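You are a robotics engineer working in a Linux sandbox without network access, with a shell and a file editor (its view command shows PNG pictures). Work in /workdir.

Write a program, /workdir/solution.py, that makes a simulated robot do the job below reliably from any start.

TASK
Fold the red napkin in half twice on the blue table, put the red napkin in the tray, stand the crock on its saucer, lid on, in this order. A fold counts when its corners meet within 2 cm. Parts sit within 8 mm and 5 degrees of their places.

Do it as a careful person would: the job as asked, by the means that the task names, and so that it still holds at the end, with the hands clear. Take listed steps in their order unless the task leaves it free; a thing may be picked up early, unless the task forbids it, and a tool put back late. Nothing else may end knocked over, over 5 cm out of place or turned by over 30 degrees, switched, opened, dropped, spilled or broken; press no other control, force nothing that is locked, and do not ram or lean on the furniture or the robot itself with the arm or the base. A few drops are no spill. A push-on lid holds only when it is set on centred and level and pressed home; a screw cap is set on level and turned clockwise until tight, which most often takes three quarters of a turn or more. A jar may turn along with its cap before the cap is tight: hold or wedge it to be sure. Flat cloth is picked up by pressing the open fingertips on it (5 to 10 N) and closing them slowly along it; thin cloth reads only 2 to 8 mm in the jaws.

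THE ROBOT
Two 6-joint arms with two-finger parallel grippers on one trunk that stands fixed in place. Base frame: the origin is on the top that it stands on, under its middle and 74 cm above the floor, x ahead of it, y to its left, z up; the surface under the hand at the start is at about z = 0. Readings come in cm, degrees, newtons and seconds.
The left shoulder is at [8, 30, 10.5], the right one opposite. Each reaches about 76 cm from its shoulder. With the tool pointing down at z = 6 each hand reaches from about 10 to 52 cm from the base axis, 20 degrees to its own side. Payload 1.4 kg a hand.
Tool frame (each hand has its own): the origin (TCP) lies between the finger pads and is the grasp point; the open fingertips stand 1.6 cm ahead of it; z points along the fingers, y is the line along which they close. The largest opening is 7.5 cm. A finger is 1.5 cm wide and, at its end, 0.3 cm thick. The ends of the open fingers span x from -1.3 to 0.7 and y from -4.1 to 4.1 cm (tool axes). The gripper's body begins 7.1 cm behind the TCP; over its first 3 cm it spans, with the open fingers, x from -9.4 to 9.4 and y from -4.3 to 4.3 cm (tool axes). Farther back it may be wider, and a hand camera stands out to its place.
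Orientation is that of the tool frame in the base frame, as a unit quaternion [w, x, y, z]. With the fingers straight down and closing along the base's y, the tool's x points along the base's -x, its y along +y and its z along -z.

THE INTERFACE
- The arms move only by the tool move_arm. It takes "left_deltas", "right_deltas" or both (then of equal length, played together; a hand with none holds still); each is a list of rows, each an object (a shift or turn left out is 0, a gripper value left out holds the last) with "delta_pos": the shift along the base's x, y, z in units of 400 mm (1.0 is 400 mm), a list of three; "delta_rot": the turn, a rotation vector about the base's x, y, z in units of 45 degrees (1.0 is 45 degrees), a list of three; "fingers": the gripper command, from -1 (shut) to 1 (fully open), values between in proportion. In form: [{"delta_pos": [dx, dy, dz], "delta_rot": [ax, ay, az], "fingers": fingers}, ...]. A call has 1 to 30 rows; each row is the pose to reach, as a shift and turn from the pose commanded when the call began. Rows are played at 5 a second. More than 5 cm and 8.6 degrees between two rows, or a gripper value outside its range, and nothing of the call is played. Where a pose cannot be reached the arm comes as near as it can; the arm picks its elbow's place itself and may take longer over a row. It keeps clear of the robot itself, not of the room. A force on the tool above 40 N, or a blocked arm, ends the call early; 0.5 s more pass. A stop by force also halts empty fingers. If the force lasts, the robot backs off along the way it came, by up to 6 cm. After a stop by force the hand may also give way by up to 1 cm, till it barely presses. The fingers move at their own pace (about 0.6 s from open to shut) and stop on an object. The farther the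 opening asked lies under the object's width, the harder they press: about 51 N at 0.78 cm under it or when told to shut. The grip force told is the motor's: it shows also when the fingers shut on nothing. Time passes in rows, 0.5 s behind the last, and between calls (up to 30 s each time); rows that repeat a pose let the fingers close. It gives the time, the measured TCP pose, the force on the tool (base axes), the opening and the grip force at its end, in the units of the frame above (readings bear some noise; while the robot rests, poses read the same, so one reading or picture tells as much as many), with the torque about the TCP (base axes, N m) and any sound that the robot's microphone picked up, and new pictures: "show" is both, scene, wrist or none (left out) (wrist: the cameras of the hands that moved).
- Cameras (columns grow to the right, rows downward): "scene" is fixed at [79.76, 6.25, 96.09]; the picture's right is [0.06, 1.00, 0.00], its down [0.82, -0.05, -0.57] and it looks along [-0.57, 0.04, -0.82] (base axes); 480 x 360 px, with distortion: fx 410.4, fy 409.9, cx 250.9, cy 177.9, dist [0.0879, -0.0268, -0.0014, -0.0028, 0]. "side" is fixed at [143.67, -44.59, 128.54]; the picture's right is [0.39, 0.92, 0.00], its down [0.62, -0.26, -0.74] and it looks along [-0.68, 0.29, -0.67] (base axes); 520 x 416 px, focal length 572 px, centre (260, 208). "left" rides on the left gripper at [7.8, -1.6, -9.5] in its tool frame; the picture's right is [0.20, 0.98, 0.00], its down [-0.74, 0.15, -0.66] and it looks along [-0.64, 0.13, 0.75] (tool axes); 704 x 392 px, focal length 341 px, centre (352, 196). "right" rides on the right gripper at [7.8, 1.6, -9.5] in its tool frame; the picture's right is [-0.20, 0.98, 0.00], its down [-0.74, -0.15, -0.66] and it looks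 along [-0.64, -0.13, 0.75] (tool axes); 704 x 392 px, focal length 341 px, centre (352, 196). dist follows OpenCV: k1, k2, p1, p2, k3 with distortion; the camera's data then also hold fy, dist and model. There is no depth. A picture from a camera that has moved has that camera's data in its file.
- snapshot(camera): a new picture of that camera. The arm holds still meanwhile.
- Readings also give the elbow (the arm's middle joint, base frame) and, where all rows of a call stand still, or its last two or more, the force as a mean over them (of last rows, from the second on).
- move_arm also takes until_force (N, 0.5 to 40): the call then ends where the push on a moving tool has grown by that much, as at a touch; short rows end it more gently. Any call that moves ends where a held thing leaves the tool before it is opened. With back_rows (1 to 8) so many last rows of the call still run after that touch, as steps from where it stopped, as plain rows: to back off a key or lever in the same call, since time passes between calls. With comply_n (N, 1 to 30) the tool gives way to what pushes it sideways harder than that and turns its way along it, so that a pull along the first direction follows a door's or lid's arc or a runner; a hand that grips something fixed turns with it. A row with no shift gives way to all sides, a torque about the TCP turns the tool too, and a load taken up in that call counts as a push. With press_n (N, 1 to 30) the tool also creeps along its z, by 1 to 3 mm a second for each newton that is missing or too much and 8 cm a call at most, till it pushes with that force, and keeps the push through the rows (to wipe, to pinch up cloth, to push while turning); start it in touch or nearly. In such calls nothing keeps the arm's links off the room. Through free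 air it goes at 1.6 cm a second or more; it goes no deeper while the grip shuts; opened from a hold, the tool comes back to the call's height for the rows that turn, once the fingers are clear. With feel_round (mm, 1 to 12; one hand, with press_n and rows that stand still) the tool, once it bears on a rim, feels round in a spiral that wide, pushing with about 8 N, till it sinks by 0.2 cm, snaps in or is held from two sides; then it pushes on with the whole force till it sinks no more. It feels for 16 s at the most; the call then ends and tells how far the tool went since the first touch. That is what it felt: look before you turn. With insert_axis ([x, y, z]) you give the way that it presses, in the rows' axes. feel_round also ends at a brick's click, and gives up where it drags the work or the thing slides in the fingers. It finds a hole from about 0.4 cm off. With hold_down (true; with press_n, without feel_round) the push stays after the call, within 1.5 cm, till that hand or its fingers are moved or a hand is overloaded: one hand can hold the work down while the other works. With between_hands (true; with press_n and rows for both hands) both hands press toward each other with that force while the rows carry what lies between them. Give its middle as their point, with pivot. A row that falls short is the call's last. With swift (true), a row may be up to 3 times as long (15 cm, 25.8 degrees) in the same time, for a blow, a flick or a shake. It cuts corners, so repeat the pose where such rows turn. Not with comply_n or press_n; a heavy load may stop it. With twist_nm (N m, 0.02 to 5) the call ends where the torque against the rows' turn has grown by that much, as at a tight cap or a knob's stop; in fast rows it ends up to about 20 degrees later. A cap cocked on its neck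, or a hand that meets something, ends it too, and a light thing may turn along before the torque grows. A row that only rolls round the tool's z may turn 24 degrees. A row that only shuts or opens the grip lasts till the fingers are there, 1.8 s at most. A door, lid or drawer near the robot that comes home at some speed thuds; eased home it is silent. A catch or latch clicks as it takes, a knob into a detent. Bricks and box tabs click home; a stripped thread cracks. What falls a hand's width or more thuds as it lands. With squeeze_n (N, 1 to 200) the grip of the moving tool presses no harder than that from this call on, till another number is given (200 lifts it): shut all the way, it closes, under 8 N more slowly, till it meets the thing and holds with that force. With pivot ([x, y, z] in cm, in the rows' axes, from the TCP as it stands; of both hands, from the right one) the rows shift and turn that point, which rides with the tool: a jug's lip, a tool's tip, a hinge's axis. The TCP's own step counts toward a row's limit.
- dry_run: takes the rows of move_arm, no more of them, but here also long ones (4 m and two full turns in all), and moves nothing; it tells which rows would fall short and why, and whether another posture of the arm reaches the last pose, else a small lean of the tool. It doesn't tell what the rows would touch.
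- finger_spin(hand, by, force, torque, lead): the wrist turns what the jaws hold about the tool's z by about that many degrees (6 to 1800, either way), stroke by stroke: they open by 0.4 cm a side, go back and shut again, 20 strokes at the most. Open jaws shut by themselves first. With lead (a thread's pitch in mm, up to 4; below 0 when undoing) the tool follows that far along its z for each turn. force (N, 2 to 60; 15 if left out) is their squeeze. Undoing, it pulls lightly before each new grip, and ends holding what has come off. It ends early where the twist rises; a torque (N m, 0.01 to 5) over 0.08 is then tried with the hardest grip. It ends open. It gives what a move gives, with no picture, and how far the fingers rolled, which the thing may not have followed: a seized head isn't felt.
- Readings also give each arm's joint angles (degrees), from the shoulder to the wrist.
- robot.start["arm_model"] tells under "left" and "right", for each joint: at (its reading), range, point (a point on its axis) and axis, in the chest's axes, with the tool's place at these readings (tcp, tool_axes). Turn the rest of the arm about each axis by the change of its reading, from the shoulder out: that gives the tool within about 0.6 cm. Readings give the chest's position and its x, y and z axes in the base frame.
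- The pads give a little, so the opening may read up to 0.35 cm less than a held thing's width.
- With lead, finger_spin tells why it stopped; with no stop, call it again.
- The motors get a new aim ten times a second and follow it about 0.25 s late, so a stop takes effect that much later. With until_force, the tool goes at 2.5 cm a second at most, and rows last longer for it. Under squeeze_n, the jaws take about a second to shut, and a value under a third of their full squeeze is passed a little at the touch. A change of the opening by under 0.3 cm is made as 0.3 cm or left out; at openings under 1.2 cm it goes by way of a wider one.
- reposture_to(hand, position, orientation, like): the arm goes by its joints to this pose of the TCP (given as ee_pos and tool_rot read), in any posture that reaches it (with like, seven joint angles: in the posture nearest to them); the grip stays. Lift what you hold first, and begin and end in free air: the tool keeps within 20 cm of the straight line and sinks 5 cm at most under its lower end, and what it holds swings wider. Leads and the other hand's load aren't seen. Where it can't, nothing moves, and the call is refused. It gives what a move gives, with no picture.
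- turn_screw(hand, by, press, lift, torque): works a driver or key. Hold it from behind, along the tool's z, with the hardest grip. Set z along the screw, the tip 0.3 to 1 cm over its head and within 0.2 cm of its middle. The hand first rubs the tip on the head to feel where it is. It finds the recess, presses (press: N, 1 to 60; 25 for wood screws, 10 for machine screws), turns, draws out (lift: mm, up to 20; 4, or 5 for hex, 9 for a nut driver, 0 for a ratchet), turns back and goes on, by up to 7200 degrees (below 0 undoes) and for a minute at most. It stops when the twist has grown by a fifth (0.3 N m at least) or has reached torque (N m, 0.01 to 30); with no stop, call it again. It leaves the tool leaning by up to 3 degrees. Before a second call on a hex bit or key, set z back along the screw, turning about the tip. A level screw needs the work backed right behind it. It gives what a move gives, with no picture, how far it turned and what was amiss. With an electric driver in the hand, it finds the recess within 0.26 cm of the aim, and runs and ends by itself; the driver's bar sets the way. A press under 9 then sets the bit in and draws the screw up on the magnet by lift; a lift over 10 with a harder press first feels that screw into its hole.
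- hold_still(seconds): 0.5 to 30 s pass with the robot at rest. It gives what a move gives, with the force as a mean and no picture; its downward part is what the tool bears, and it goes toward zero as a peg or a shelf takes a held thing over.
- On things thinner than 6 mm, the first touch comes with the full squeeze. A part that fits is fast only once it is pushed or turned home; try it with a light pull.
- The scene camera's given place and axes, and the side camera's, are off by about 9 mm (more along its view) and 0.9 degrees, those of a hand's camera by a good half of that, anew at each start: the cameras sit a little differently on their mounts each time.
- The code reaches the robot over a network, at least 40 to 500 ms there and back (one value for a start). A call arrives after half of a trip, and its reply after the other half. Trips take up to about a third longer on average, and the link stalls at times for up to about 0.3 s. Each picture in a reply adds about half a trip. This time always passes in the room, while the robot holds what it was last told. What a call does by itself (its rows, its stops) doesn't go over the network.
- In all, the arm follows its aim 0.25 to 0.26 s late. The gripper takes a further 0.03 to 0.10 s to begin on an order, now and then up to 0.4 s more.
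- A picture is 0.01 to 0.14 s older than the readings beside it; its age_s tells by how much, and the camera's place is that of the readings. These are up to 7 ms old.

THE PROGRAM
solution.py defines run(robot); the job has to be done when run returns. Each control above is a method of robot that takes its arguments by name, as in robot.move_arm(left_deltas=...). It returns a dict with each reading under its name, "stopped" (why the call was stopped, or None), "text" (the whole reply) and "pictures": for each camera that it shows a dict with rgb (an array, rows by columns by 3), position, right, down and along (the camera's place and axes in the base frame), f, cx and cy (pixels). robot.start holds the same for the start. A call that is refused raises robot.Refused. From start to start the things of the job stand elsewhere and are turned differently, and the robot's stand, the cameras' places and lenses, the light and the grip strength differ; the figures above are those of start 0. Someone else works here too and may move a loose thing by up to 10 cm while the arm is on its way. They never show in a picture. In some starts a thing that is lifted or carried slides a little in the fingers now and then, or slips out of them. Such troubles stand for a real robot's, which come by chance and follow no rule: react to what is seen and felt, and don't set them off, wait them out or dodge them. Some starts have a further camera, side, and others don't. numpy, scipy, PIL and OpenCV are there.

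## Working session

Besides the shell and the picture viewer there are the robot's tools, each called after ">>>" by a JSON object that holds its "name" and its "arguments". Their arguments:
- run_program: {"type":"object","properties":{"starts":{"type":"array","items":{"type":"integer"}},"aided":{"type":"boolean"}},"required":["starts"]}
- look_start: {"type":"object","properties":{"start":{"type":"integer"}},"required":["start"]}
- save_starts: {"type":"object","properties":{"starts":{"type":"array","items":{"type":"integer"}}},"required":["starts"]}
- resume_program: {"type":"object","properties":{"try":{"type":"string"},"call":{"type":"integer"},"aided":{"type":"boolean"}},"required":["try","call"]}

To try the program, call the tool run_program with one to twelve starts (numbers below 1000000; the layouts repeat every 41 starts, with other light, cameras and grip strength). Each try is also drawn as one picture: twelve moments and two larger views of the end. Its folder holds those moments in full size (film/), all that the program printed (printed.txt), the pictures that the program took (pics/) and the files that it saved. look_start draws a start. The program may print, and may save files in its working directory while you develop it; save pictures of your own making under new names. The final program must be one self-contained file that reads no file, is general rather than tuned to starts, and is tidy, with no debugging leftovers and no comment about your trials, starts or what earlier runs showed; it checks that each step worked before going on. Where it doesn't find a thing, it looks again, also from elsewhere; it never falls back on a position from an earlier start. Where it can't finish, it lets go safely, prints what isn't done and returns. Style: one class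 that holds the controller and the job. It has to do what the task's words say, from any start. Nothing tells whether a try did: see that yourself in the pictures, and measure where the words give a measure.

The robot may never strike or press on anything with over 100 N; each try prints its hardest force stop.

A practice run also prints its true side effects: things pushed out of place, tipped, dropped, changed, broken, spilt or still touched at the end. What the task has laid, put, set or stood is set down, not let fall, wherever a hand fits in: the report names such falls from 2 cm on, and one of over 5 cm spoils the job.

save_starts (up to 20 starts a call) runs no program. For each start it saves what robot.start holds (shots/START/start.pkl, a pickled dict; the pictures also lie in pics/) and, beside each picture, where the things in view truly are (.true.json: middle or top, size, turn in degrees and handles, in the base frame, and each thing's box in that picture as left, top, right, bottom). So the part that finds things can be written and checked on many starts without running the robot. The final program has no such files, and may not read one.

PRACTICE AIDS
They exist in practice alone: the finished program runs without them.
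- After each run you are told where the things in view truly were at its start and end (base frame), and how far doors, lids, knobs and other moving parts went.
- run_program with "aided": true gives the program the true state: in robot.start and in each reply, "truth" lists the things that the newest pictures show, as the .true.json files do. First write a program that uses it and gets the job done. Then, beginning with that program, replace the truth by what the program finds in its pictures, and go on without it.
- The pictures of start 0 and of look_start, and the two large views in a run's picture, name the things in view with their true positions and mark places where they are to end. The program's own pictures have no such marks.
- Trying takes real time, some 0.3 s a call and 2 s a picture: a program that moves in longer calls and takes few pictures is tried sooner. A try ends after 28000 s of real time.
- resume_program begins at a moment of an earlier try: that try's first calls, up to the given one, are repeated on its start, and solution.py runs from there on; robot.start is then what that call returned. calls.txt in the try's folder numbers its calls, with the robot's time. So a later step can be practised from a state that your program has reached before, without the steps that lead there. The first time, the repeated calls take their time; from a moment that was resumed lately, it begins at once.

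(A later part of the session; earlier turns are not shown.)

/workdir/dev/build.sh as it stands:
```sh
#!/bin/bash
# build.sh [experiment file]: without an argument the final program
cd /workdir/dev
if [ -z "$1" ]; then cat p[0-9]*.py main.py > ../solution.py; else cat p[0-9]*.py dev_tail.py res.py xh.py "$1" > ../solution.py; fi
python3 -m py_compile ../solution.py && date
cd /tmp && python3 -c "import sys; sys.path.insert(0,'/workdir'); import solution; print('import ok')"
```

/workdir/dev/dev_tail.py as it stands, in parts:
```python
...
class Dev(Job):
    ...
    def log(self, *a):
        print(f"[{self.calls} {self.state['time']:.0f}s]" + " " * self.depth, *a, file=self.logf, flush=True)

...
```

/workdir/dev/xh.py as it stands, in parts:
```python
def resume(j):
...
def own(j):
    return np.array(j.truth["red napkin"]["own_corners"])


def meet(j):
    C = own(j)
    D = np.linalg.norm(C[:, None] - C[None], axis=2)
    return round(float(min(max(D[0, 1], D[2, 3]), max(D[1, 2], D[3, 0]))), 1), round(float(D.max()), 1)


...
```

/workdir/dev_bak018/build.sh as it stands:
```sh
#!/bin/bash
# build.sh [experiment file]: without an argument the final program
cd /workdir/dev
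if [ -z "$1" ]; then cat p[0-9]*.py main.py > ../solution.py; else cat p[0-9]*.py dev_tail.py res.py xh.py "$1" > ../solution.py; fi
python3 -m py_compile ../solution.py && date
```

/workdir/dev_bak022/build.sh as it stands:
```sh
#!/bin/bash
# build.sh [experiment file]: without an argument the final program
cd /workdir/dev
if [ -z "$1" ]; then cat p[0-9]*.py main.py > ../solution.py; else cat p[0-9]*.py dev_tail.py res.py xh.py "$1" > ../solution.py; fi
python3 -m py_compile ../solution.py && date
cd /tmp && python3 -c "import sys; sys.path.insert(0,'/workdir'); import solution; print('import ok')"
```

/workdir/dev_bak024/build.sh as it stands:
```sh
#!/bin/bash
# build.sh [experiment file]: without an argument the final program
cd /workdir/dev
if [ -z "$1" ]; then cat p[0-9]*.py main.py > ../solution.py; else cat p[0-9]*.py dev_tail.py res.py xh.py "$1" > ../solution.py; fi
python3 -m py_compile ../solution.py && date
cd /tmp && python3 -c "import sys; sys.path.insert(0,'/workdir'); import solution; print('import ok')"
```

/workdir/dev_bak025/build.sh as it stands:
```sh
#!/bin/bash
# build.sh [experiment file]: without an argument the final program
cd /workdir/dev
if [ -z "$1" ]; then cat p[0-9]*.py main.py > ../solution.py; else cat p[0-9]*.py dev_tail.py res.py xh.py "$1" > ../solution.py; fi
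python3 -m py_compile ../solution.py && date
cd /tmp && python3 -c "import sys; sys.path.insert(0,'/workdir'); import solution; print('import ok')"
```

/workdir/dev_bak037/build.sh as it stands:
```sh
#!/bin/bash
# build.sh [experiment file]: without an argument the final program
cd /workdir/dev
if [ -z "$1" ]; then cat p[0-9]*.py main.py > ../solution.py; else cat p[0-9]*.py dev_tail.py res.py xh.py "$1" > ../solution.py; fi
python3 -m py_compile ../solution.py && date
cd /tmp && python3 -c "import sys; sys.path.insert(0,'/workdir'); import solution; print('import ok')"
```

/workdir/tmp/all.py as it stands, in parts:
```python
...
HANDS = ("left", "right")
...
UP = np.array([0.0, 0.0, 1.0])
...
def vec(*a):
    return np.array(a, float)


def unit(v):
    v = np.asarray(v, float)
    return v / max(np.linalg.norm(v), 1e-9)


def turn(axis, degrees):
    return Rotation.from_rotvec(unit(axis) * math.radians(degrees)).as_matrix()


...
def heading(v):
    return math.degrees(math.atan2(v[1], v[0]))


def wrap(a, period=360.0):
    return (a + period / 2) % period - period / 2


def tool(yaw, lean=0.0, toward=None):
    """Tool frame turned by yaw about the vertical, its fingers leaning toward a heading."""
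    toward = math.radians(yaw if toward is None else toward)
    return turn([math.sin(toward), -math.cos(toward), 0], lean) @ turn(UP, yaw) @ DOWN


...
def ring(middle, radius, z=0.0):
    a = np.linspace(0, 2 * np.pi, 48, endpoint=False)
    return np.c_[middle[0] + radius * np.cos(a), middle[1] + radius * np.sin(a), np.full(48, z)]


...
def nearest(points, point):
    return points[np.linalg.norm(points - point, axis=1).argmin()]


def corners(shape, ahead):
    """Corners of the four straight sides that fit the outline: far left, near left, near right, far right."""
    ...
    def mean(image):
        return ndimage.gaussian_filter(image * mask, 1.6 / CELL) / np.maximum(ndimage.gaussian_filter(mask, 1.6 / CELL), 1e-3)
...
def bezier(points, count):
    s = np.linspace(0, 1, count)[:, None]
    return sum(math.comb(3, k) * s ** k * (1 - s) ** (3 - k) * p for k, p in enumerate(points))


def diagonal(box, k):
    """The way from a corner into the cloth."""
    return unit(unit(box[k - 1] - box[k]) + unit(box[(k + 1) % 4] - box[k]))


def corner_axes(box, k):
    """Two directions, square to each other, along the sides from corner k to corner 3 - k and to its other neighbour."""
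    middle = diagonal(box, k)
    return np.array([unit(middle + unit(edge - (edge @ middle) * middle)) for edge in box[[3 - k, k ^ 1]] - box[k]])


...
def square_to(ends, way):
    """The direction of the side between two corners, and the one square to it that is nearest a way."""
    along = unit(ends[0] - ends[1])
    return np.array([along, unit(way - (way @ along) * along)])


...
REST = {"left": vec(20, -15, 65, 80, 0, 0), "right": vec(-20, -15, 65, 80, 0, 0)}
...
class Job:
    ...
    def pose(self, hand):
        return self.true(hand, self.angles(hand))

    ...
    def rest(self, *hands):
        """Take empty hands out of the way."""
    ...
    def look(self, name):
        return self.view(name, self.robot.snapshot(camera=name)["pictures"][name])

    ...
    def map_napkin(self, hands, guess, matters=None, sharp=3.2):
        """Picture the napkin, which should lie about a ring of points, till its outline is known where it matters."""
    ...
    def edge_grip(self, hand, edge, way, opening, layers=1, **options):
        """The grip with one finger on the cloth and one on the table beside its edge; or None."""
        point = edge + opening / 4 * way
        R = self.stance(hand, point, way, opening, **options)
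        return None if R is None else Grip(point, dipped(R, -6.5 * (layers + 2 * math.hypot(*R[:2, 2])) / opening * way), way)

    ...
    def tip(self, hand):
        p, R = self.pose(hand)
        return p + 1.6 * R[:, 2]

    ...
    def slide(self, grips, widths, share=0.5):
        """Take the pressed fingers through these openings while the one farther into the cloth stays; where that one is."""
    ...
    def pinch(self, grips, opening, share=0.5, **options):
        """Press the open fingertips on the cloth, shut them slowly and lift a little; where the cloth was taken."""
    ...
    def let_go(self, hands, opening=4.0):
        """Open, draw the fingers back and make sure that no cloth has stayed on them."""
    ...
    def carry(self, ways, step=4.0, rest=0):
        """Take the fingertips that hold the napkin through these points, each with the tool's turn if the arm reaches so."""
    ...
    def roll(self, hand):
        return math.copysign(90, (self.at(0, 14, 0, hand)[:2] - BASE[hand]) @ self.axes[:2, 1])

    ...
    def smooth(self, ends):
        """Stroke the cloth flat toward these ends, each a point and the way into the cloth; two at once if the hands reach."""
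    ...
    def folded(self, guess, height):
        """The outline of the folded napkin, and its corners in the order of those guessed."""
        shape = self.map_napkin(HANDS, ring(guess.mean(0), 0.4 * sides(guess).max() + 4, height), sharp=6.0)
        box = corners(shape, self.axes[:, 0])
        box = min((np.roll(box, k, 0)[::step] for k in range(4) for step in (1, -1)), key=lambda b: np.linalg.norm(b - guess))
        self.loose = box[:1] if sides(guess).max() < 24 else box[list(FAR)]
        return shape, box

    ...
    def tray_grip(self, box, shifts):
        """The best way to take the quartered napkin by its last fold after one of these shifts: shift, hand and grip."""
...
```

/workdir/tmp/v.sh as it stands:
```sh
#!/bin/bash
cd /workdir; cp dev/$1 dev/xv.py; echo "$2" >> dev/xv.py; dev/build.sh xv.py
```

```bash
cd /workdir; cat > dev/x25.py <<'EOF'


def experiment(j):
    try:
        trial(j)
    finally:
        print("".join(l[:170].rstrip() + "\n" for l in open("log.txt") if " P " in l or "pinch" in l or "!" in l and "joint 6" not in l or "variant" in l))


def trial(j):
    resume(j)
    j.look("scene")
    C = own(j)
    shape = j.map_napkin(HANDS, ring(j.places["napkin"], 10, 1.0), sharp=4.0)
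    box = corners(shape, j.axes[:, 0])
    box = np.roll(box, -np.linalg.norm(box - C[:, :2].mean(0), axis=1).argmin(), 0)
    if (box[3] - box[0])[1] < (box[1] - box[0])[1]:
        box = box[[0, 3, 2, 1]]

    def note(tag, *cams):
        for c in cams or ("scene",):
            j.look(c)
        C = own(j)
        j.log("P", tag, meet(j), *[np.round(c, 1) for c in C[[1, 0, 3, 2]]])
    note("before")
    hand = "left"
    if KIND == "corner":
        edge, inner, length = nearest(shape.rim, box[0]), diagonal(box, 0), 22.2
    else:
        edge, inner, length = box[0] + ALONG * unit(box[1] - box[0]), square_to(box[:2], box[3] - box[0])[1], 15.7
    j.rest("right")
    grip = j.edge_grip(hand, edge + INSET * inner, inner, OPEN, LAYERS, other=REST["right"], askew=20)
    j.pinch({hand: grip}, OPEN, within=0.2, share=SHARE)
    note("pinched", hand, "scene")
    tray, spot = j.places["tray"], j.tip(hand)[:2]
    ways = [turn(UP, tray[2] + 90 * k + 45 * (KIND == "corner"))[:2, 0] for k in range(4)]
    way = max(ways, key=lambda w: w @ inner)
    yaw, spin = heading(j.pose(hand)[1][:, 1]) - 90, wrap(heading(way) - heading(inner))
    R = j.pose(hand)[1]
    j.carry({hand: [(vec(*(spot + s * length * inner), z * length), tool(yaw)) for s, z in ((0.2, 0.45), (0.55, 0.9), (0.8, 1.2))]}, step=2.2)
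    note("hung", "scene", "side") if "side" in j.robot.start["pictures"] else note("hung")
    end = tray[:2] + (length / 2 - SHORT) * way
    j.carry({hand: [(vec(*(end - s * length * way), z * length + 2.6), tool(yaw + spin)) for s, z in ((1.3, 1.05), (0.8, 0.7), (0.35, 0.3), (0.1, 0.08), (0, 0))]}, step=2.2)
    note("laid")
    j.let_go([hand], 3.0)
    j.map_napkin([hand], ring(tray, 10, 1.6), sharp=4.0)
    note("tray")


KIND, ALONG, INSET, OPEN, LAYERS, SHARE, SHORT = "corner", 7.5, 0.0, 6.0, 3, 0.5, 1.5
EOF
dev/build.sh x25.py; head -c 1500 runs/041_start1804/log.txt | cut -c1-200
```

```text
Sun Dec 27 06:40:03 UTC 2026
import ok
[0 278s] resume 026_start1804:206 0
[5 280s]    ! move_arm ['right hand out of reach, approached as far as the arm can: row 4 (row 4: joint 6 at its end (1 is at the shoulder); short by 1.7 cm and 10.0 degrees)']
[8 287s] map area 265 box [[40.6, 13.0], [24.9, 8.8], [28.1, -6.6], [44.5, -3.4]] sides [16.25 15.66 16.71 16.8 ] blunt [0.51 0.58 0.46 1.18] ragged 0.60
[8 287s]    nap  [[42.4, -3.8, 0.8], [44.0, -2.8, 0.1], [44.2, -2.2, 0.2], [43.9, -2.7, 0.2]] 0.27 2.2 sides 2.0 0.6 | 0.6 2.0 diag 2.5 0.2
[9 287s] P before (2.0, 2.5) [44.  -2.8  0.1] [42.4 -3.8  0.8] [43.9 -2.7  0.2] [44.2 -2.2  0.2]
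[17 300s] pinch left [33.1, 9.7] at [33.61  7.3   0.24] op 5.0 y [-0.3, 1.0, -0.1] z [0.0, -0.1, -1.0] w 0.18 corner 2 at 14.1
[18 305s] P tip [37.72 51.78  2.77]
[18 305s] let_go {'left': '[37.7, 51.8, 2.8]'}
[18 305s]    nap held [[40.6, 36.1, 1.5], [42.5, 36.1, 0.7], [44.7, 39.4, 0.7], [42.2, 36.5, 0.8]] 0.26 4.2 sides 2.1 3.8 | 4.0 1.8 diag 5.3 0.5
[24 311s] map area 258 box [[45.5, 53.1], [30.5, 54.1], [26.7, 39.5], [44.2, 35.7]] sides [14.97 15.05 17.9  17.47] blunt [0.34 0.09 0.27 2.47] ragged 1.94
[24 311s]    nap  [[40.6, 36.1, 1.5], [42.5, 36.1, 0.7], [44.7, 39.4, 0.7], [42.2, 36.5, 0.8]] 0.28 2.7 sides 2.1 3.8 | 4.0 1.8 diag 5.3 0.5
[25 311s] P tray (3.8, 5.3) [42.5 36.1  0.7] [40.6 36.1  1.5] [42.2 36.5  0.8] [44.7 39.4  0.7]
[32 321s] P shoved 2.0 F 8 (3.8, 5.4) [42.8 34.3  0.7] [40.9 34.2  1.5] [42.5 34.7  0.8] [45.  37.6  0.7]
[34 322s] P shoved 3.7 F 7 (3.3, 4.8) [43.
```

>>> {"name": "resume_program", "arguments": {"try": "026_start1804", "call": 206, "aided": true}}

```text
start 1804: the program ran to its end; ended at 323 s after 34 calls; force stops 0; side effects: none; picture: runs/042_start1804/film.png
truly, at the start (base frame, cm): red napkin middle [37.9, 9.1, 2.0], its own corners [[44.2, 6.7, 0.1], [40.2, 15.4, 0.1], [29.0, 13.9, 0.2], [40.5, 4.3, 2.8]], 18% lying open; blue table top [19.5, 10.0, 0.0], turned 90.0 degrees; tray tray top [38.0, 45.0, 0.6], turned 90.0 degrees; saucer middle [38.6, -16.1, 0.8], turned 8.0 degrees; soup crock middle [27.6, -35.5, 3.3], turned 54.0 degrees; crock lid middle [14.9, -9.9, 2.0], turned -35.0 degrees; tray middle [38.0, 45.0, 1.1], turned 90.0 degrees
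truly, at the end (base frame, cm): red napkin middle [40.7, 43.8, 1.7], its own corners [[53.0, 36.1, 2.0], [51.0, 42.8, 0.1], [29.6, 56.3, 1.8], [31.1, 52.1, 2.9]], 42% lying open; blue table top [19.5, 10.0, 0.0], turned 90.0 degrees; tray tray top [38.0, 45.0, 0.6], turned 90.0 degrees; saucer middle [38.6, -16.1, 0.8], turned 8.0 degrees; soup crock middle [27.6, -35.5, 3.3], turned 54.0 degrees; crock lid middle [14.9, -9.9, 2.0], turned -35.0 degrees; tray middle [38.0, 45.0, 1.1], turned 90.0 degrees
[9 287s] P before (2.0, 2.5) [44.  -2.8  0.1] [42.4 -3.8  0.8] [43.9 -2.7  0.2] [44.2 -2.2  0.2]
[18 300s] pinch left [42.3, -1.8] at [39.83 -0.24  0.25] op 6.0 y [-0.8, 0.5, 0.1] z [-0.1, -0.0, -1.0] w 0.29 corner 3 at 0.3
[20 300s] P pinched (3.2, 7.0) [44.1 -3.1  0.1] [42.5 -3.9  0.9] [39.2 -0.2  1.1] [40.2  1.4  3.7]
[22 304s] P hung (10.2, 28.5) [25.3 20.1  3. ] [34.2 15.1  2.5] [24.2  9.1 26.5] [24.2 11.3 28.9]
[25 312s] P laid (7.2, 26.6) [51.  42.8  0.1] [53.  36.1  1.9] [31.2 51.2  2.7] [32.2 52.3  5.5]
[34 322s] P tray (7.2, 30.9) [51.  42.8  0.1] [53.  36.1  2. ] [31.1 52.1  2.9] [29.6 56.3  1.8]
```

```bash
cd /workdir; python3 - <<'EOF'
s=open('dev/x25.py').read()
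s=s.replace("j.pinch({hand: grip}, OPEN, within=0.2, share=SHARE)","""slide = j.slide

    def spy_slide(*a):
        j.log("P force", j.state[hand + "_force"], j.tip(hand), j.pose(hand)[1][2])
        r = slide(*a)
        j.log("P force", j.state[hand + "_force"], j.tip(hand), j.pose(hand)[1][2])
        return r
    j.slide = spy_slide
    j.pinch({hand: grip}, OPEN, within=0.2, share=SHARE, firmer=FIRM)""")
s=s.replace('''    note("hung", "scene", "side") if "side" in j.robot.start["pictures"] else note("hung")
''','''    note("hung", "scene", "side") if "side" in j.robot.start["pictures"] else note("hung")
    if meet(j)[1] > 14:
        return
''')
s+="FIRM = 0\n"
open('dev/x25.py','w').write(s)
EOF
tmp/v.sh x25.py 'KIND, ALONG, INSET, OPEN, LAYERS, SHARE, SHORT, FIRM = "corner", 7.5, 0.0, 6.0, 1, 0.5, 1.5, 1.8'
```

```text
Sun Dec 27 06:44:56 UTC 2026
import ok
```

>>> {"name": "resume_program", "arguments": {"try": "026_start1804", "call": 206, "aided": true}}

```text
start 1804: the program ran to its end; ended at 305 s after 22 calls; force stops 0; side effects: tray napkin is still touched; picture: runs/043_start1804/film.png
truly, at the start (base frame, cm): red napkin middle [37.9, 9.1, 2.0], its own corners [[44.2, 6.7, 0.1], [40.2, 15.4, 0.1], [29.0, 13.9, 0.2], [40.5, 4.3, 2.8]], 18% lying open; blue table top [19.5, 10.0, 0.0], turned 90.0 degrees; tray tray top [38.0, 45.0, 0.6], turned 90.0 degrees; saucer middle [38.6, -16.1, 0.8], turned 8.0 degrees; soup crock middle [27.6, -35.5, 3.3], turned 54.0 degrees; crock lid middle [14.9, -9.9, 2.0], turned -35.0 degrees; tray middle [38.0, 45.0, 1.1], turned 90.0 degrees
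truly, at the end (base frame, cm): red napkin middle [24.7, 10.1, 9.2], its own corners [[34.6, 11.6, 1.2], [34.0, 16.2, 2.1], [23.8, 10.0, 27.2], [28.5, 5.5, 2.3]], 12% lying open; blue table top [19.5, 10.0, 0.0], turned 90.0 degrees; tray tray top [38.0, 45.0, 0.6], turned 90.0 degrees; saucer middle [38.6, -16.1, 0.8], turned 8.0 degrees; soup crock middle [27.6, -35.5, 3.3], turned 54.0 degrees; crock lid middle [14.9, -9.9, 2.0], turned -35.0 degrees
[9 287s] P before (2.0, 2.5) [44.  -2.8  0.1] [42.4 -3.8  0.8] [43.9 -2.7  0.2] [44.2 -2.2  0.2]
[16 298s] P force [8.1, -3.3, 15.6] [42.4  -1.93  0.22] [ 0.11 -0.01 -0.99]
[17 300s] P force [4.2, 0.1, 13.2] [41.4  -1.67  0.17] [ 0.13 -0.09 -0.99]
[18 301s] pinch left [42.3, -1.8] at [39.88 -0.32  0.22] op 6.0 y [-0.8, 0.5, 0.0] z [-0.1, -0.1, -1.0] w 0.18 corner 2 at 0.8
[20 301s] P pinched (3.2, 5.5) [43.7 -2.7  0.1] [42.3 -3.7  0.7] [41.9 -1.6  1.3] [39.4  0.4  1.5]
[22 305s] P hung (25.8, 28.2) [34.4 15.9  2.1] [34.7 11.8  1.3] [28.5  5.6  2.2] [23.8 10.  27.2]
```

```bash
cd /workdir; cat > dev/x26.py <<'EOF'


def experiment(j):
    try:
        trial(j)
    finally:
        print("".join(l[:170].rstrip() + "\n" for l in open("log.txt") if " P " in l or "pinch" in l or "!" in l and "joint 6" not in l or "variant" in l))


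def trial(j):
    resume(j)
    j.look("scene")
    C = own(j)
    shape = j.map_napkin(HANDS, ring(j.places["napkin"], 10, 1.0), sharp=4.0)
    box = corners(shape, j.axes[:, 0])
    box = np.roll(box, -np.linalg.norm(box - C[:, :2].mean(0), axis=1).argmin(), 0)
    if (box[3] - box[0])[1] < (box[1] - box[0])[1]:
        box = box[[0, 3, 2, 1]]
    frame = [corner_axes(box, 0)]

    def note(tag, *cams):
        for c in cams or ("scene",):
            j.look(c)
        C = own(j)[[1, 0, 3, 2]]
        j.log("P", tag, meet(j), np.round(C[0], 1), "BCD uv", *[np.round(np.r_[(c - C[0])[:2] @ frame[0].T, c[2]], 1) for c in C[1:]], "top", j.truth["red napkin"]["top_z"])
    note("before")
    hand = "left"
    j.rest("right")
    inner = square_to(box[:2], box[3] - box[0])[1]
    grip = j.edge_grip(hand, box[:2].mean(0), inner, 6.0, 2, other=REST["right"], askew=20)
    spot = j.pinch({hand: grip}, 6.0, within=0.2)[hand][:2]
    note("pinched")
    R = tool(heading(j.pose(hand)[1][:, 1]) - 90)
    j.carry({hand: [(vec(*(spot + a * inner), z), R) for a, z in ((4, 7), (0, 5), (-PULL, 2.3))]}, step=2.0)
    note("pulled")
    j.let_go([hand], 3.0)
    j.smooth([(box[:2].mean(0) - (PULL - 0.8) * inner, inner)])
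    box = j.folded(box, 1.0)[1]
    note("smoothed")
    _, hand, grip = j.tray_grip(box, [(np.zeros(2), 0)])
    j.pinch({hand: grip}, 5.0, within=0.2)
    note("lifted")
    tray, spot, inner = j.places["tray"], j.tip(hand)[:2], grip.way
    way = max((turn(UP, tray[2] + 90 * k)[:2, 0] for k in range(4)), key=lambda w: w @ (unit(tray[:2] - spot) - 0.5 * inner))
    end, yaw, spin = tray[:2] + 8 * way, heading(j.pose(hand)[1][:, 1]) - 90, wrap(heading(way) - heading(-inner))
    far = np.linalg.norm(end - spot)
    curve = bezier([spot, spot - far / 4 * inner, end - far / 2.5 * way, end], 9)[1:]
    heights = np.minimum(5.0, 2.6 + np.linalg.norm(curve - end, axis=1) / 3)
    j.carry({hand: [(vec(*curve[k], heights[k]), tool(yaw + spin * min(1, (k + 1) / 6))) for k in range(8)]}, step=2.0)
    frame[0] = frame[0] @ turn(UP, -spin)[:2, :2]
    note("held")
    j.let_go([hand], 3.0)
    j.map_napkin([hand], ring(tray, 10, 1.6), sharp=4.0)
    note("tray")


PULL = 2.2
EOF
dev/build.sh x26.py
```

```text
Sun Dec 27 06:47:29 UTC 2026
import ok
```

>>> {"name": "resume_program", "arguments": {"try": "026_start1804", "call": 206, "aided": true}}

```text
start 1804: the program ran to its end; ended at 349 s after 55 calls; force stops 0; side effects: none; picture: runs/044_start1804/film.png
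truly, at the start (base frame, cm): red napkin middle [37.9, 9.1, 2.0], its own corners [[44.2, 6.7, 0.1], [40.2, 15.4, 0.1], [29.0, 13.9, 0.2], [40.5, 4.3, 2.8]], 18% lying open; blue table top [19.5, 10.0, 0.0], turned 90.0 degrees; tray tray top [38.0, 45.0, 0.6], turned 90.0 degrees; saucer middle [38.6, -16.1, 0.8], turned 8.0 degrees; soup crock middle [27.6, -35.5, 3.3], turned 54.0 degrees; crock lid middle [14.9, -9.9, 2.0], turned -35.0 degrees; tray middle [38.0, 45.0, 1.1], turned 90.0 degrees
truly, at the end (base frame, cm): red napkin middle [38.8, 45.3, 0.9], its own corners [[45.0, 37.3, 1.3], [46.5, 38.0, 0.7], [49.6, 43.1, 0.7], [46.6, 38.2, 0.7]], 29% lying open; blue table top [19.5, 10.0, 0.0], turned 90.0 degrees; tray tray top [38.0, 45.0, 0.6], turned 90.0 degrees; saucer middle [38.6, -16.1, 0.8], turned 8.0 degrees; soup crock middle [27.6, -35.5, 3.3], turned 54.0 degrees; crock lid middle [14.9, -9.9, 2.0], turned -35.0 degrees; tray middle [38.0, 45.0, 1.1], turned 90.0 degrees
[9 287s] P before (2.0, 2.5) [44.  -2.8  0.1] BCD uv [-0.6  1.8  0.8] [0.1 0.1 0.2] [ 0.5 -0.3  0.2] top 2.2
[18 301s] pinch left [36.0, -3.5] at [35.31 -0.53  0.25] op 6.0 y [-0.2, 1.0, 0.0] z [-0.0, 0.0, -1.0] w 0.78 corner 0 at 5.9
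[19 301s] P pinched (3.1, 3.3) [41.5 -3.3  0.8] BCD uv [1.3 1.6 3.1] [ 1.8 -0.6  2.9] [ 2.2 -1.4  2.9] top 4.3
[21 303s] P pulled (2.7, 5.0) [43.2 -3.4  0.1] BCD uv [-0.5  2.1  1.7] [ 0.9 -0.1  3.4] [ 2.3 -1.   4.4] top 5.5
[39 327s] P smoothed (1.8, 2.4) [43.1 -2.6  0.1] BCD uv [-0.7  1.7  0.9] [-0.1  0.1  0.1] [ 0.3 -0.6  0.7] top 2.0
[45 337s] pinch left [33.2, 10.2] at [33.74  7.85  0.24] op 5.0 y [-0.2, 1.0, -0.1] z [0.0, -0.1, -1.0] w 0.18 corner 2 at 14.4
[46 337s] P lifted (3.2, 4.8) [45.  -3.2  0.1] BCD uv [-0.9  1.5  0.8] [-0.1  0.1  0.1] [ 2.7 -1.6  0.1] top 3.3
[48 342s] P held (6.2, 7.8) [46.5 38.   0.7] BCD uv [-0.6  1.5  1.3] [ 0.2 -0.1  0.7] [ 5.6 -3.1  0.7] top 4.1
[55 348s] P tray (5.7, 7.4) [46.5 38.   0.7] BCD uv [-0.6  1.5  1.3] [ 0.2 -0.1  0.7] [ 5.  -3.3  0.7] top 2.7
```

```bash
cd /workdir; tmp/v.sh x25.py 'KIND, ALONG, INSET, OPEN, LAYERS, SHARE, SHORT, FIRM = "end", 8.1, 0.0, 6.0, 2, 0.5, 1.5, 0'
```

```text
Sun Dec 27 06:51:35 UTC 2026
import ok
```

>>> {"name": "resume_program", "arguments": {"try": "026_start1804", "call": 206, "aided": true}}

```text
start 1804: the program ran to its end; ended at 303 s after 21 calls; force stops 0; side effects: tray napkin is still touched; picture: runs/045_start1804/film.png
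truly, at the start (base frame, cm): red napkin middle [37.9, 9.1, 2.0], its own corners [[44.2, 6.7, 0.1], [40.2, 15.4, 0.1], [29.0, 13.9, 0.2], [40.5, 4.3, 2.8]], 18% lying open; blue table top [19.5, 10.0, 0.0], turned 90.0 degrees; tray tray top [38.0, 45.0, 0.6], turned 90.0 degrees; saucer middle [38.6, -16.1, 0.8], turned 8.0 degrees; soup crock middle [27.6, -35.5, 3.3], turned 54.0 degrees; crock lid middle [14.9, -9.9, 2.0], turned -35.0 degrees; tray middle [38.0, 45.0, 1.1], turned 90.0 degrees
truly, at the end (base frame, cm): red napkin middle [33.4, 11.5, 11.6], its own corners [[37.6, 11.1, 19.2], [37.4, 0.7, 0.8], [39.6, 15.6, 21.0], [39.3, 13.7, 21.6]], 14% lying open; blue table top [19.5, 10.0, 0.0], turned 90.0 degrees; tray tray top [38.0, 45.0, 0.6], turned 90.0 degrees; saucer middle [38.6, -16.1, 0.8], turned 8.0 degrees; soup crock middle [27.6, -35.5, 3.3], turned 54.0 degrees; crock lid middle [14.9, -9.9, 2.0], turned -35.0 degrees; tray middle [38.0, 45.0, 1.1], turned 90.0 degrees
[9 287s] P before (2.0, 2.5) [44.  -2.8  0.1] [42.4 -3.8  0.8] [43.9 -2.7  0.2] [44.2 -2.2  0.2]
[15 297s] P force [2.3, -2.3, 10.1] [36.28 -3.58  0.26] [-0.03  0.02 -1.  ]
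[16 299s] P force [1.3, -3.5, 7.7] [35.96 -2.2   0.28] [-0.04 -0.04 -1.  ]
[17 300s] pinch left [36.2, -3.4] at [35.69 -0.64  0.26] op 6.0 y [-0.2, 1.0, 0.0] z [-0.0, 0.0, -1.0] w 0.44 corner 0 at 4.4
[19 300s] P pinched (4.0, 5.1) [43.1 -1.8  0.1] [38.8 -2.5  1.7] [42.1 -0.5  2.8] [43.1  0.1  2.8]
[21 303s] P hung (21.3, 25.4) [37.3  0.7  0.7] [37.6 10.9 19.4] [39.3 13.8 21.6] [39.5 15.8 21. ]
```

```bash
cd /workdir; python3 - <<'EOF'
s=open('dev/x25.py').read()
s=s.replace('''    note("pinched", hand, "scene")
''','''    note("pinched", hand, "scene")
    for k in range(AGAIN):
        j.let_go([hand], 3.0)
        j.map_napkin([hand], ring(grip.point, 6, 1.0), sharp=4.0)
        note("raked")
        j.pinch({hand: grip}, OPEN, within=0.2, share=SHARE, firmer=FIRM)
        note("pinched", hand, "scene")
''')
s=s.replace('''    note("tray")
''','''    note("tray")
    j.smooth([(end + 1.0 * way, -way)])
    j.map_napkin([hand], ring(tray, 10, 1.6), sharp=4.0)
    note("smoothed")
''')
s+="AGAIN = 0\n"
open('dev/x25.py','w').write(s)
EOF
tmp/v.sh x25.py 'KIND, ALONG, INSET, OPEN, LAYERS, SHARE, SHORT, FIRM, AGAIN = "end", 8.1, 0.0, 6.0, 2, 0.5, 1.5, 0, 1'
```

```text
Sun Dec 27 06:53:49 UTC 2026
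import ok
```

>>> {"name": "resume_program", "arguments": {"try": "026_start1804", "call": 206, "aided": true}}

```text
start 1804: the program ran to its end; ended at 323 s after 39 calls; force stops 0; side effects: tray napkin is still touched; picture: runs/046_start1804/film.png
truly, at the start (base frame, cm): red napkin middle [37.9, 9.1, 2.0], its own corners [[44.2, 6.7, 0.1], [40.2, 15.4, 0.1], [29.0, 13.9, 0.2], [40.5, 4.3, 2.8]], 18% lying open; blue table top [19.5, 10.0, 0.0], turned 90.0 degrees; tray tray top [38.0, 45.0, 0.6], turned 90.0 degrees; saucer middle [38.6, -16.1, 0.8], turned 8.0 degrees; soup crock middle [27.6, -35.5, 3.3], turned 54.0 degrees; crock lid middle [14.9, -9.9, 2.0], turned -35.0 degrees; tray middle [38.0, 45.0, 1.1], turned 90.0 degrees
truly, at the end (base frame, cm): red napkin middle [33.1, 12.1, 11.4], its own corners [[35.9, 12.9, 21.0], [37.6, 1.4, 0.1], [40.1, 14.9, 21.2], [39.5, 13.5, 21.4]], 14% lying open; blue table top [19.5, 10.0, 0.0], turned 90.0 degrees; tray tray top [38.0, 45.0, 0.6], turned 90.0 degrees; saucer middle [38.6, -16.1, 0.8], turned 8.0 degrees; soup crock middle [27.6, -35.5, 3.3], turned 54.0 degrees; crock lid middle [14.9, -9.9, 2.0], turned -35.0 degrees; tray middle [38.0, 45.0, 1.1], turned 90.0 degrees
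[9 287s] P before (2.0, 2.5) [44.  -2.8  0.1] [42.4 -3.8  0.8] [43.9 -2.7  0.2] [44.2 -2.2  0.2]
[15 296s] P force [8.2, -7.4, 12.0] [36.38 -3.7   0.27] [-0.03  0.01 -1.  ]
[16 298s] P force [4.6, -5.2, 9.5] [36.21 -2.35  0.29] [-0.06 -0.05 -1.  ]
[17 299s] pinch left [36.2, -3.5] at [35.82 -0.75  0.27] op 6.0 y [-0.2, 1.0, 0.0] z [-0.0, 0.0, -1.0] w 0.31 corner 0 at 4.3
[19 299s] P pinched (4.1, 4.3) [42.9 -2.3  0.1] [39.4 -1.5  2. ] [42.  -0.4  3.3] [42.9  0.4  3.4]
[28 309s] P raked (2.9, 3.6) [43.1 -2.3  0.1] [40.3 -2.7  1.8] [42.7 -2.1  0.2] [43.3 -1.5  0.2]
[33 316s] P force [7.5, -8.2, 10.3] [36.2  -3.46  0.26] [-0.02  0.02 -1.  ]
[34 319s] P force [4.3, -5.2, 9.1] [35.88 -1.99  0.28] [-0.02 -0.03 -1.  ]
[35 320s] pinch left [36.2, -3.5] at [35.6  -0.52  0.26] op 6.0 y [-0.2, 1.0, 0.0] z [-0.0, 0.0, -1.0] w 0.26 corner 0 at 3.8
[37 320s] P pinched (3.3, 5.5) [42.8 -1.6  0.1] [38.6  0.6  2.8] [41.8 -0.3  2.6] [42.6  0.1  2.5]
[39 323s] P hung (23.8, 25.1) [37.2  1.6  0.1] [35.9 12.9 21. ] [39.5 13.5 21.4] [40.1 14.9 21.2]
```

```bash
cd /workdir; tmp/v.sh x25.py 'KIND, ALONG, INSET, OPEN, LAYERS, SHARE, SHORT, FIRM, AGAIN = "end", 8.1, 0.0, 6.0, 5.5, 0.5, 1.5, 0.3, 0'; grep -n "def dipped" -A6 dev/p1_geom.py
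```

```text
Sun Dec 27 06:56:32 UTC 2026
import ok
62:def dipped(R, low):
63-    """The tool tilted so that its finger toward a level vector is the lower one, by as many degrees as that is long."""
64-    return turn(np.cross(UP, R[:, 1]), low[:2] @ R[:2, 1]) @ R
65-
66-
67-def aligned(x, z):
68-    """The tool frame with this x whose fingers point as nearly as can be along z."""
```

>>> {"name": "resume_program", "arguments": {"try": "026_start1804", "call": 206, "aided": true}}

```text
start 1804: the program ran to its end; ended at 304 s after 22 calls; force stops 0; side effects: tray napkin is still touched; picture: runs/047_start1804/film.png
truly, at the start (base frame, cm): red napkin middle [37.9, 9.1, 2.0], its own corners [[44.2, 6.7, 0.1], [40.2, 15.4, 0.1], [29.0, 13.9, 0.2], [40.5, 4.3, 2.8]], 18% lying open; blue table top [19.5, 10.0, 0.0], turned 90.0 degrees; tray tray top [38.0, 45.0, 0.6], turned 90.0 degrees; saucer middle [38.6, -16.1, 0.8], turned 8.0 degrees; soup crock middle [27.6, -35.5, 3.3], turned 54.0 degrees; crock lid middle [14.9, -9.9, 2.0], turned -35.0 degrees; tray middle [38.0, 45.0, 1.1], turned 90.0 degrees
truly, at the end (base frame, cm): red napkin middle [32.7, 11.6, 11.5], its own corners [[37.2, 12.1, 17.8], [37.1, 1.5, 0.5], [39.2, 16.5, 19.2], [39.4, 14.4, 20.4]], 11% lying open; blue table top [19.5, 10.0, 0.0], turned 90.0 degrees; tray tray top [38.0, 45.0, 0.6], turned 90.0 degrees; saucer middle [38.6, -16.1, 0.8], turned 8.0 degrees; soup crock middle [27.6, -35.5, 3.3], turned 54.0 degrees; crock lid middle [14.9, -9.9, 2.0], turned -35.0 degrees; tray middle [38.0, 45.0, 1.1], turned 90.0 degrees
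[9 287s] P before (2.0, 2.5) [44.  -2.8  0.1] [42.4 -3.8  0.8] [43.9 -2.7  0.2] [44.2 -2.2  0.2]
[16 297s] P force [3.7, -4.3, 10.6] [36.06 -3.7   0.39] [-0.13  0.07 -0.99]
[17 300s] P force [2.4, -4.9, 9.9] [36.05 -2.64  0.34] [-0.15  0.   -0.99]
[18 301s] pinch left [36.3, -3.5] at [35.5  -0.76  0.39] op 6.0 y [-0.2, 1.0, 0.1] z [0.1, 0.1, -1.0] w 0.29 corner 0 at 4.3
[20 301s] P pinched (3.1, 3.9) [41.8 -2.8  0.1] [39.3 -0.6  1. ] [41.8 -1.5  2.4] [42.9 -1.   2.4]
[22 304s] P hung (20.3, 23.9) [37.1  1.5  0.6] [37.2 12.1 17.9] [39.4 14.4 20.4] [39.6 16.2 19.3]
```

```bash
cd /workdir; cat tmp/mkres.py | cut -c1-200; grep -n "> fold_once\|< spread\|> square_up\|> fold_again\|> to_tray\|] *zone" runs/026_start*/log.txt | cut -c1-130; grep -n -B6 -A3 "> fold_once" runs/026_start1804/log.txt | cut -c1-200
```

```text
"""mkres.py run:call ... -> dev/res.py with what the program knew at those moments"""
import sys,re,base64,zlib
exec(open('/workdir/tmp/rep.py').read())
out={}
for k,arg in enumerate(sys.argv[1:]):
    run,call=arg.split(':'); call=int(call); T=trace(run)
    v=[t for t in T if t[0]=='view' and t[1]<=call][-1]; m=[t for t in T if t[0]=='move' and t[1]<=call][-1]
    zone=[t for t in T if t[0]=='zone' and t[1]<=call][-1][2]
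    L=lambda d:{k:(x.tolist() if hasattr(x,'tolist') else x) for k,x in d.items()}
    top=(zone.pop('inside')>-1).astype(np.uint8)
    st=v[4] if v[1]>m[1] else m[3]
    out[(round(st['time'],1),round(st['left_ee_pos'][0]))]=dict(k=k,name=arg,errors=L(v[5]),places=L(v[6]),aim=L(m[2]),zone=L(zone),top=base64.b64encode(zlib.compress(top.tobytes())).decode())
open('/workdir/dev/res.py','w').write('\nRESUME = '+repr(out)+'\n')
runs/026_start1804/log.txt:3:[21 25s] zone [37.5 12.   0. ] 0.0 left ()
runs/026_start1804/log.txt:43:[114 164s] < spread (shape963 [[53.8, 26.6], [22.6, 27.9], [21.6, -3.3], [52.5, -4.3]] {r:([22.5, -2
runs/026_start1804/log.txt:45:[114 164s] > fold_once [[53.8, 26.6], [22.6, 27.9], [21.6, -3.3], [52.5, -4.3]] {r:([22.5, -2.1] [0.
runs/026_start1804/log.txt:55:[134 188s] > square_up [[52.8, 26.8], [37.1, 27.4], [35.9, -3.5], [51.6, -4.1]] ([0.9, 0.8] [0.9, -0
runs/026_start1804/log.txt:67:[167 232s] > fold_again [[38.1, 29.0], [22.3, 26.8], [28.0, -4.8], [44.0, -1.3]] ([0.9, 0.8] [0.9, -
runs/026_start1804/log.txt:83:[206 278s] > to_tray [[44.5, -3.4], [28.4, -6.5], [24.9, 8.8], [41.0, 12.5]] [0.9, 0.8]
runs/026_start1806/log.txt:3:[21 24s] zone [32.  12.5  0. ] 0.0 left ()
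runs/026_start1806/log.txt:50:[139 204s] < spread (shape977 [[47.1, 26.0], [16.3, 28.9], [14.4, -2.6], [45.7, -5.4]] {r:([16.0, -1
runs/026_start1806/log.txt:52:[139 204s] > fold_once [[47.1, 26.0], [16.3, 28.9], [14.4, -2.6], [45.7, -5.4]] {r:([16.0, -1.3] [0.
runs/026_start1806/log.txt:62:[159 237s] > square_up [[44.9, 26.7], [29.2, 27.1], [28.4, -4.5], [44.1, -4.9]] ([-0.3, -0.6] [-0.2,
runs/026_start1806/log.txt:74:[191 277s] > fold_again [[43.4, 27.5], [27.7, 28.2], [27.7, -3.7], [43.4, -3.2]] ([-0.3, -0.6] [-0.2
runs/026_start1806/log.txt:90:[231 325s] > to_tray [[43.8, -6.2], [27.8, -6.2], [27.1, 9.2], [43.4, 10.1]] [-0.3, -0.6]
runs/026_start1807/log.txt:3:[21 24s] zone [33.5  9.5  0. ] 0.0 left ()
runs/026_start1807/log.txt:43:[118 165s] < spread (shape989 [[49.4, 24.4], [18.1, 24.4], [18.1, -7.1], [49.4, -7.1]] {r:([18.8, -6
runs/026_start1807/log.txt:45:[118 165s] > fold_once [[49.4, 24.4], [18.1, 24.4], [18.1, -7.1], [49.4, -7.1]] {r:([18.8, -6.1] [0.
runs/026_start1807/log.txt:55:[138 188s] > square_up [[48.6, 24.0], [32.9, 24.2], [32.4, -7.4], [48.1, -7.6]] ([-0.2, -0.3] [-0.3,
runs/026_start1807/log.txt:67:[166 226s] > fold_again [[40.9, 25.5], [24.9, 23.5], [30.7, -8.0], [46.1, -4.6]] ([-0.2, -0.3] [-0.3
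runs/026_start1807/log.txt:83:[207 273s] > to_tray [[46.5, -5.9], [30.1, -9.5], [27.7, 6.8], [43.3, 9.9]] [-0.2, -0.3]
runs/026_start1809/log.txt:3:[21 26s] zone [37.5 13.   0. ] 0.0 left ()
runs/026_start1809/log.txt:76:[203 308s] < spread (shape975 [[50.5, 29.4], [19.0, 28.5], [19.9, -3.0], [50.9, -1.6]] {r:([20.7, -1
runs/026_start1809/log.txt:78:[203 308s] > fold_once [[50.5, 29.4], [19.0, 28.5], [19.9, -3.0], [50.9, -1.6]] {r:([20.7, -1.8] [0.
runs/026_start1809/log.txt:88:[223 337s] > square_up [[49.3, 29.8], [33.6, 29.6], [34.0, -1.5], [49.7, -1.3]] ([0.9, 0.8] [1.0, -0
runs/026_start1809/log.txt:100:[255 381s] > fold_again [[47.3, 32.6], [31.4, 32.6], [32.4, 0.6], [48.2, 2.5]] ([0.9, 0.8] [1.0, -0
runs/026_start1809/log.txt:116:[291 422s] > to_tray [[50.3, 3.0], [34.4, 1.2], [32.5, 16.8], [48.3, 18.6]] [0.9, 0.8]
runs/026_start1813/log.txt:3:[21 25s] zone [37.5  0.   0. ] 0.0 left ()
runs/026_start1813/log.txt:39:[110 167s] < spread (shape993 [[54.5, 12.5], [22.9, 15.0], [21.9, -17.2], [52.7, -18.8]] {r:([23.2, 
runs/026_start1813/log.txt:41:[110 167s] > fold_once [[54.5, 12.5], [22.9, 15.0], [21.9, -17.2], [52.7, -18.8]] {r:([23.2, -16.0] 
runs/026_start1813/log.txt:51:[130 199s] > square_up [[52.5, 12.5], [36.8, 12.8], [36.3, -18.7], [52.0, -18.9]] ([-1.2, -0.2] [1.0
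runs/026_start1813/log.txt:71:[185 273s] > fold_again [[41.0, 6.8], [25.3, 9.6], [21.4, -21.7], [36.7, -23.9]] ([-1.2, -0.2] [1.0,
runs/026_start1813/log.txt:87:[221 316s] > to_tray [[35.9, -23.3], [19.7, -21.2], [23.0, -4.4], [39.1, -6.5]] [-1.2, -0.2]
runs/026_start1815/log.txt:3:[21 26s] zone [38.  0.  0.] 0.0 left ()
runs/026_start1815/log.txt:43:[120 177s] < spread (shape983 [[54.1, 15.3], [22.1, 15.7], [23.2, -16.2], [54.1, -15.4]] {r:([24.2, 
runs/026_start1815/log.txt:45:[120 177s] > fold_once [[54.1, 15.3], [22.1, 15.7], [23.2, -16.2], [54.1, -15.4]] {r:([24.2, -15.5] 
runs/026_start1815/log.txt:56:[140 201s] > square_up [[53.2, 15.7], [37.5, 15.5], [37.9, -15.2], [53.6, -14.9]] ([0.9, -0.2] [1.0,
runs/026_start1815/log.txt:76:[199 282s] > fold_again [[43.2, 14.4], [28.2, 18.9], [20.7, -12.3], [36.0, -16.0]] ([0.9, -0.2] [1.0
runs/026_start1815/log.txt:92:[237 328s] > to_tray [[36.4, -19.3], [18.7, -16.3], [23.6, -0.2], [39.4, -3.5]] [0.9, -0.2]
runs/026_start1817/log.txt:4:[21 21s] zone [38.5 14.   0. ] 0.0 left ()
runs/026_start1817/log.txt:9:[24 24s]  zone [38.5 14.   0. ] 0.0 left ()
runs/026_start1817/log.txt:48:[127 183s] < spread (shape984 [[55.0, 29.7], [23.5, 30.7], [23.0, -0.5], [54.1, -1.9]] {r:([24.0, 0.
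runs/026_start1817/log.txt:50:[127 183s] > fold_once [[55.0, 29.7], [23.5, 30.7], [23.0, -0.5], [54.1, -1.9]] {r:([24.0, 0.4] [0.7
runs/026_start1817/log.txt:60:[147 211s] > square_up [[53.1, 30.6], [37.4, 30.8], [37.0, -0.6], [52.7, -0.8]] ([0.9, -0.2] [0.9, 0
runs/026_start1817/log.txt:76:[197 274s] > fold_again [[41.4, 34.5], [25.7, 31.7], [34.4, 0.9], [49.7, 6.0]] ([0.9, -0.2] [0.9, 0.
runs/026_start1817/log.txt:92:[234 319s] > to_tray [[49.7, 6.0], [34.5, 2.1], [30.5, 16.9], [45.7, 21.7]] [0.9, -0.2]
runs/026_start1819/log.txt:3:[21 33s] zone [30.5  8.   0. ] -5.0 left ()
runs/026_start1819/log.txt:43:[118 217s] < spread (shape972 [[48.6, 21.9], [17.4, 25.4], [15.0, -5.9], [46.0, -8.9]] {r:([16.5, -4
runs/026_start1819/log.txt:45:[118 217s] > fold_once [[48.6, 21.9], [17.4, 25.4], [15.0, -5.9], [46.0, -8.9]] {r:([16.5, -4.4] [0.
runs/026_start1819/log.txt:55:[137 251s] > square_up [[46.6, 22.6], [30.9, 23.4], [29.4, -7.7], [45.0, -8.5]] ([0.9, -0.2] [0.9, 0
runs/026_start1819/log.txt:68:[167 299s] > fold_again [[39.0, 22.6], [23.5, 23.0], [25.4, -8.9], [41.4, -7.7]] ([0.9, -0.2] [0.9, 
runs/026_start1825/log.txt:3:[21 27s] zone [30.  1.  0.] 0.0 left ()
runs/026_start1825/log.txt:64:[167 256s] < spread (shape932 [[42.0, 18.3], [11.0, 19.4], [8.7, -10.6], [40.0, -11.5]] {r:([9.8, -8
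runs/026_start1825/log.txt:66:[167 256s] > fold_once [[42.0, 18.3], [11.0, 19.4], [8.7, -10.6], [40.0, -11.5]] {r:([9.8, -8.9] [0.
runs/026_start1825/log.txt:82:[202 302s] > square_up [[38.9, 17.0], [23.2, 18.1], [21.2, -11.8], [36.9, -12.8]] ([-0.8, 1.0] [-0.4
runs/026_start1826/log.txt:3:[21 27s] zone [33.5  8.5  0. ] 0.0 left ()
runs/026_start1826/log.txt:43:[125 210s] < spread (shape993 [[47.9, 26.1], [16.1, 26.1], [16.5, -5.7], [47.5, -5.3]] {r:([17.2, -4
runs/026_start1826/log.txt:45:[125 210s] > fold_once [[47.9, 26.1], [16.1, 26.1], [16.5, -5.7], [47.5, -5.3]] {r:([17.2, -4.6] [0.
runs/026_start1826/log.txt:61:[159 258s] > square_up [[46.6, 25.6], [30.9, 25.9], [30.4, -5.5], [46.0, -5.8]] ([0.7, 0.9] [0.8, -0
runs/026_start1826/log.txt:73:[191 306s] > fold_again [[38.7, 23.6], [22.5, 23.6], [22.0, -7.7], [38.4, -7.5]] ([0.7, 0.9] [0.8, -
runs/026_start1826/log.txt:89:[231 360s] > to_tray [[38.0, -10.3], [21.7, -9.4], [22.3, 5.6], [38.6, 6.3]] [0.7, 0.9]
runs/026_start1831/log.txt:3:[21 27s] zone [34.5  9.   0. ] 0.0 left ()
runs/026_start1831/log.txt:48:[141 210s] < spread (shape991 [[48.8, 24.3], [17.5, 27.6], [14.9, -4.2], [46.0, -6.9]] {r:([16.3, -3
runs/026_start1831/log.txt:50:[141 210s] > fold_once [[48.8, 24.3], [17.5, 27.6], [14.9, -4.2], [46.0, -6.9]] {r:([16.3, -3.1] [0.
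runs/026_start1831/log.txt:60:[161 238s] > square_up [[43.8, 19.3], [28.2, 20.7], [25.4, -10.5], [41.0, -11.9]] ([-0.3, -0.3] [-0.
runs/026_start1834/log.txt:3:[21 28s] zone [36.   3.5  0. ] 0.0 left ()
runs/026_start1834/log.txt:54:[160 240s] < spread (shape1005 [[51.8, 19.9], [21.1, 19.9], [21.1, -12.1], [53.1, -12.1]] {r:([22.2,
runs/026_start1834/log.txt:56:[160 240s] > fold_once [[51.8, 19.9], [21.1, 19.9], [21.1, -12.1], [53.1, -12.1]] {r:([22.2, -11.0] 
runs/026_start1834/log.txt:66:[180 265s] > square_up [[51.0, 19.5], [35.3, 19.0], [36.3, -13.0], [52.0, -12.5]] ([-0.3, -0.3] [-0.
runs/026_start1834/log.txt:78:[210 312s] > fold_again [[39.0, 6.4], [23.0, 6.4], [23.0, -25.6], [39.0, -24.9]] ([-0.3, -0.3] [-0.1
runs/026_start1834/log.txt:95:[245 354s] > to_tray [[38.5, -24.0], [23.0, -24.0], [23.0, -8.3], [38.5, -8.3]] [-0.3, -0.3]
39-[102 146s]  > smooth ()
40-[102 146s]  > smooth (([21.8, -3.9] [0.7, 0.7]))
41-[114 164s]  map area 963 box [[53.8, 26.6], [22.6, 27.9], [21.6, -3.3], [52.5, -4.3]] sides [31.23 31.22 30.89 30.89] blunt [0.77 0.23 0.6  0.59] ragged 0.48
42-[114 164s]     nap  [[21.6, -3.0, 0.1], [52.7, -4.6, 0.1], [53.7, 26.3, 0.2], [22.8, 27.5, 0.7]] 0.99 0.7 sides 31.1 30.9 | 30.9 30.5 diag 43.5 43.9
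43-[114 164s] < spread (shape963 [[53.8, 26.6], [22.6, 27.9], [21.6, -3.3], [52.5, -4.3]] {r:([22.5, -2.1] [0.8, 0.7]) l:([23.4, 27.0] [0.7, -0.8])})
44-[114 164s] variant edge 5.0 55
45:[114 164s] > fold_once [[53.8, 26.6], [22.6, 27.9], [21.6, -3.3], [52.5, -4.3]] {r:([22.5, -2.1] [0.8, 0.7]) l:([23.4, 27.0] [0.7, -0.8])}
46-[116 167s]  > take_side {r:([22.5, -2.1] [0.8, 0.7]) l:([23.4, 27.0] [0.7, -0.8])}
47-[122 177s]   pinch right [22.5, -2.1] at [24.04 -0.8   0.17] op 4.0 y [-0.8, -0.7, -0.0] z [0.0, 0.0, -1.0] w 0.18 corner 0 at 0.3
48-[122 177s]   pinch left [23.4, 27.0] at [24.56 25.43  0.24] op 4.0 y [0.7, -0.8, 0.0] z [0.1, 0.0, -1.0] w 0.16 corner 3 at 0.1
```

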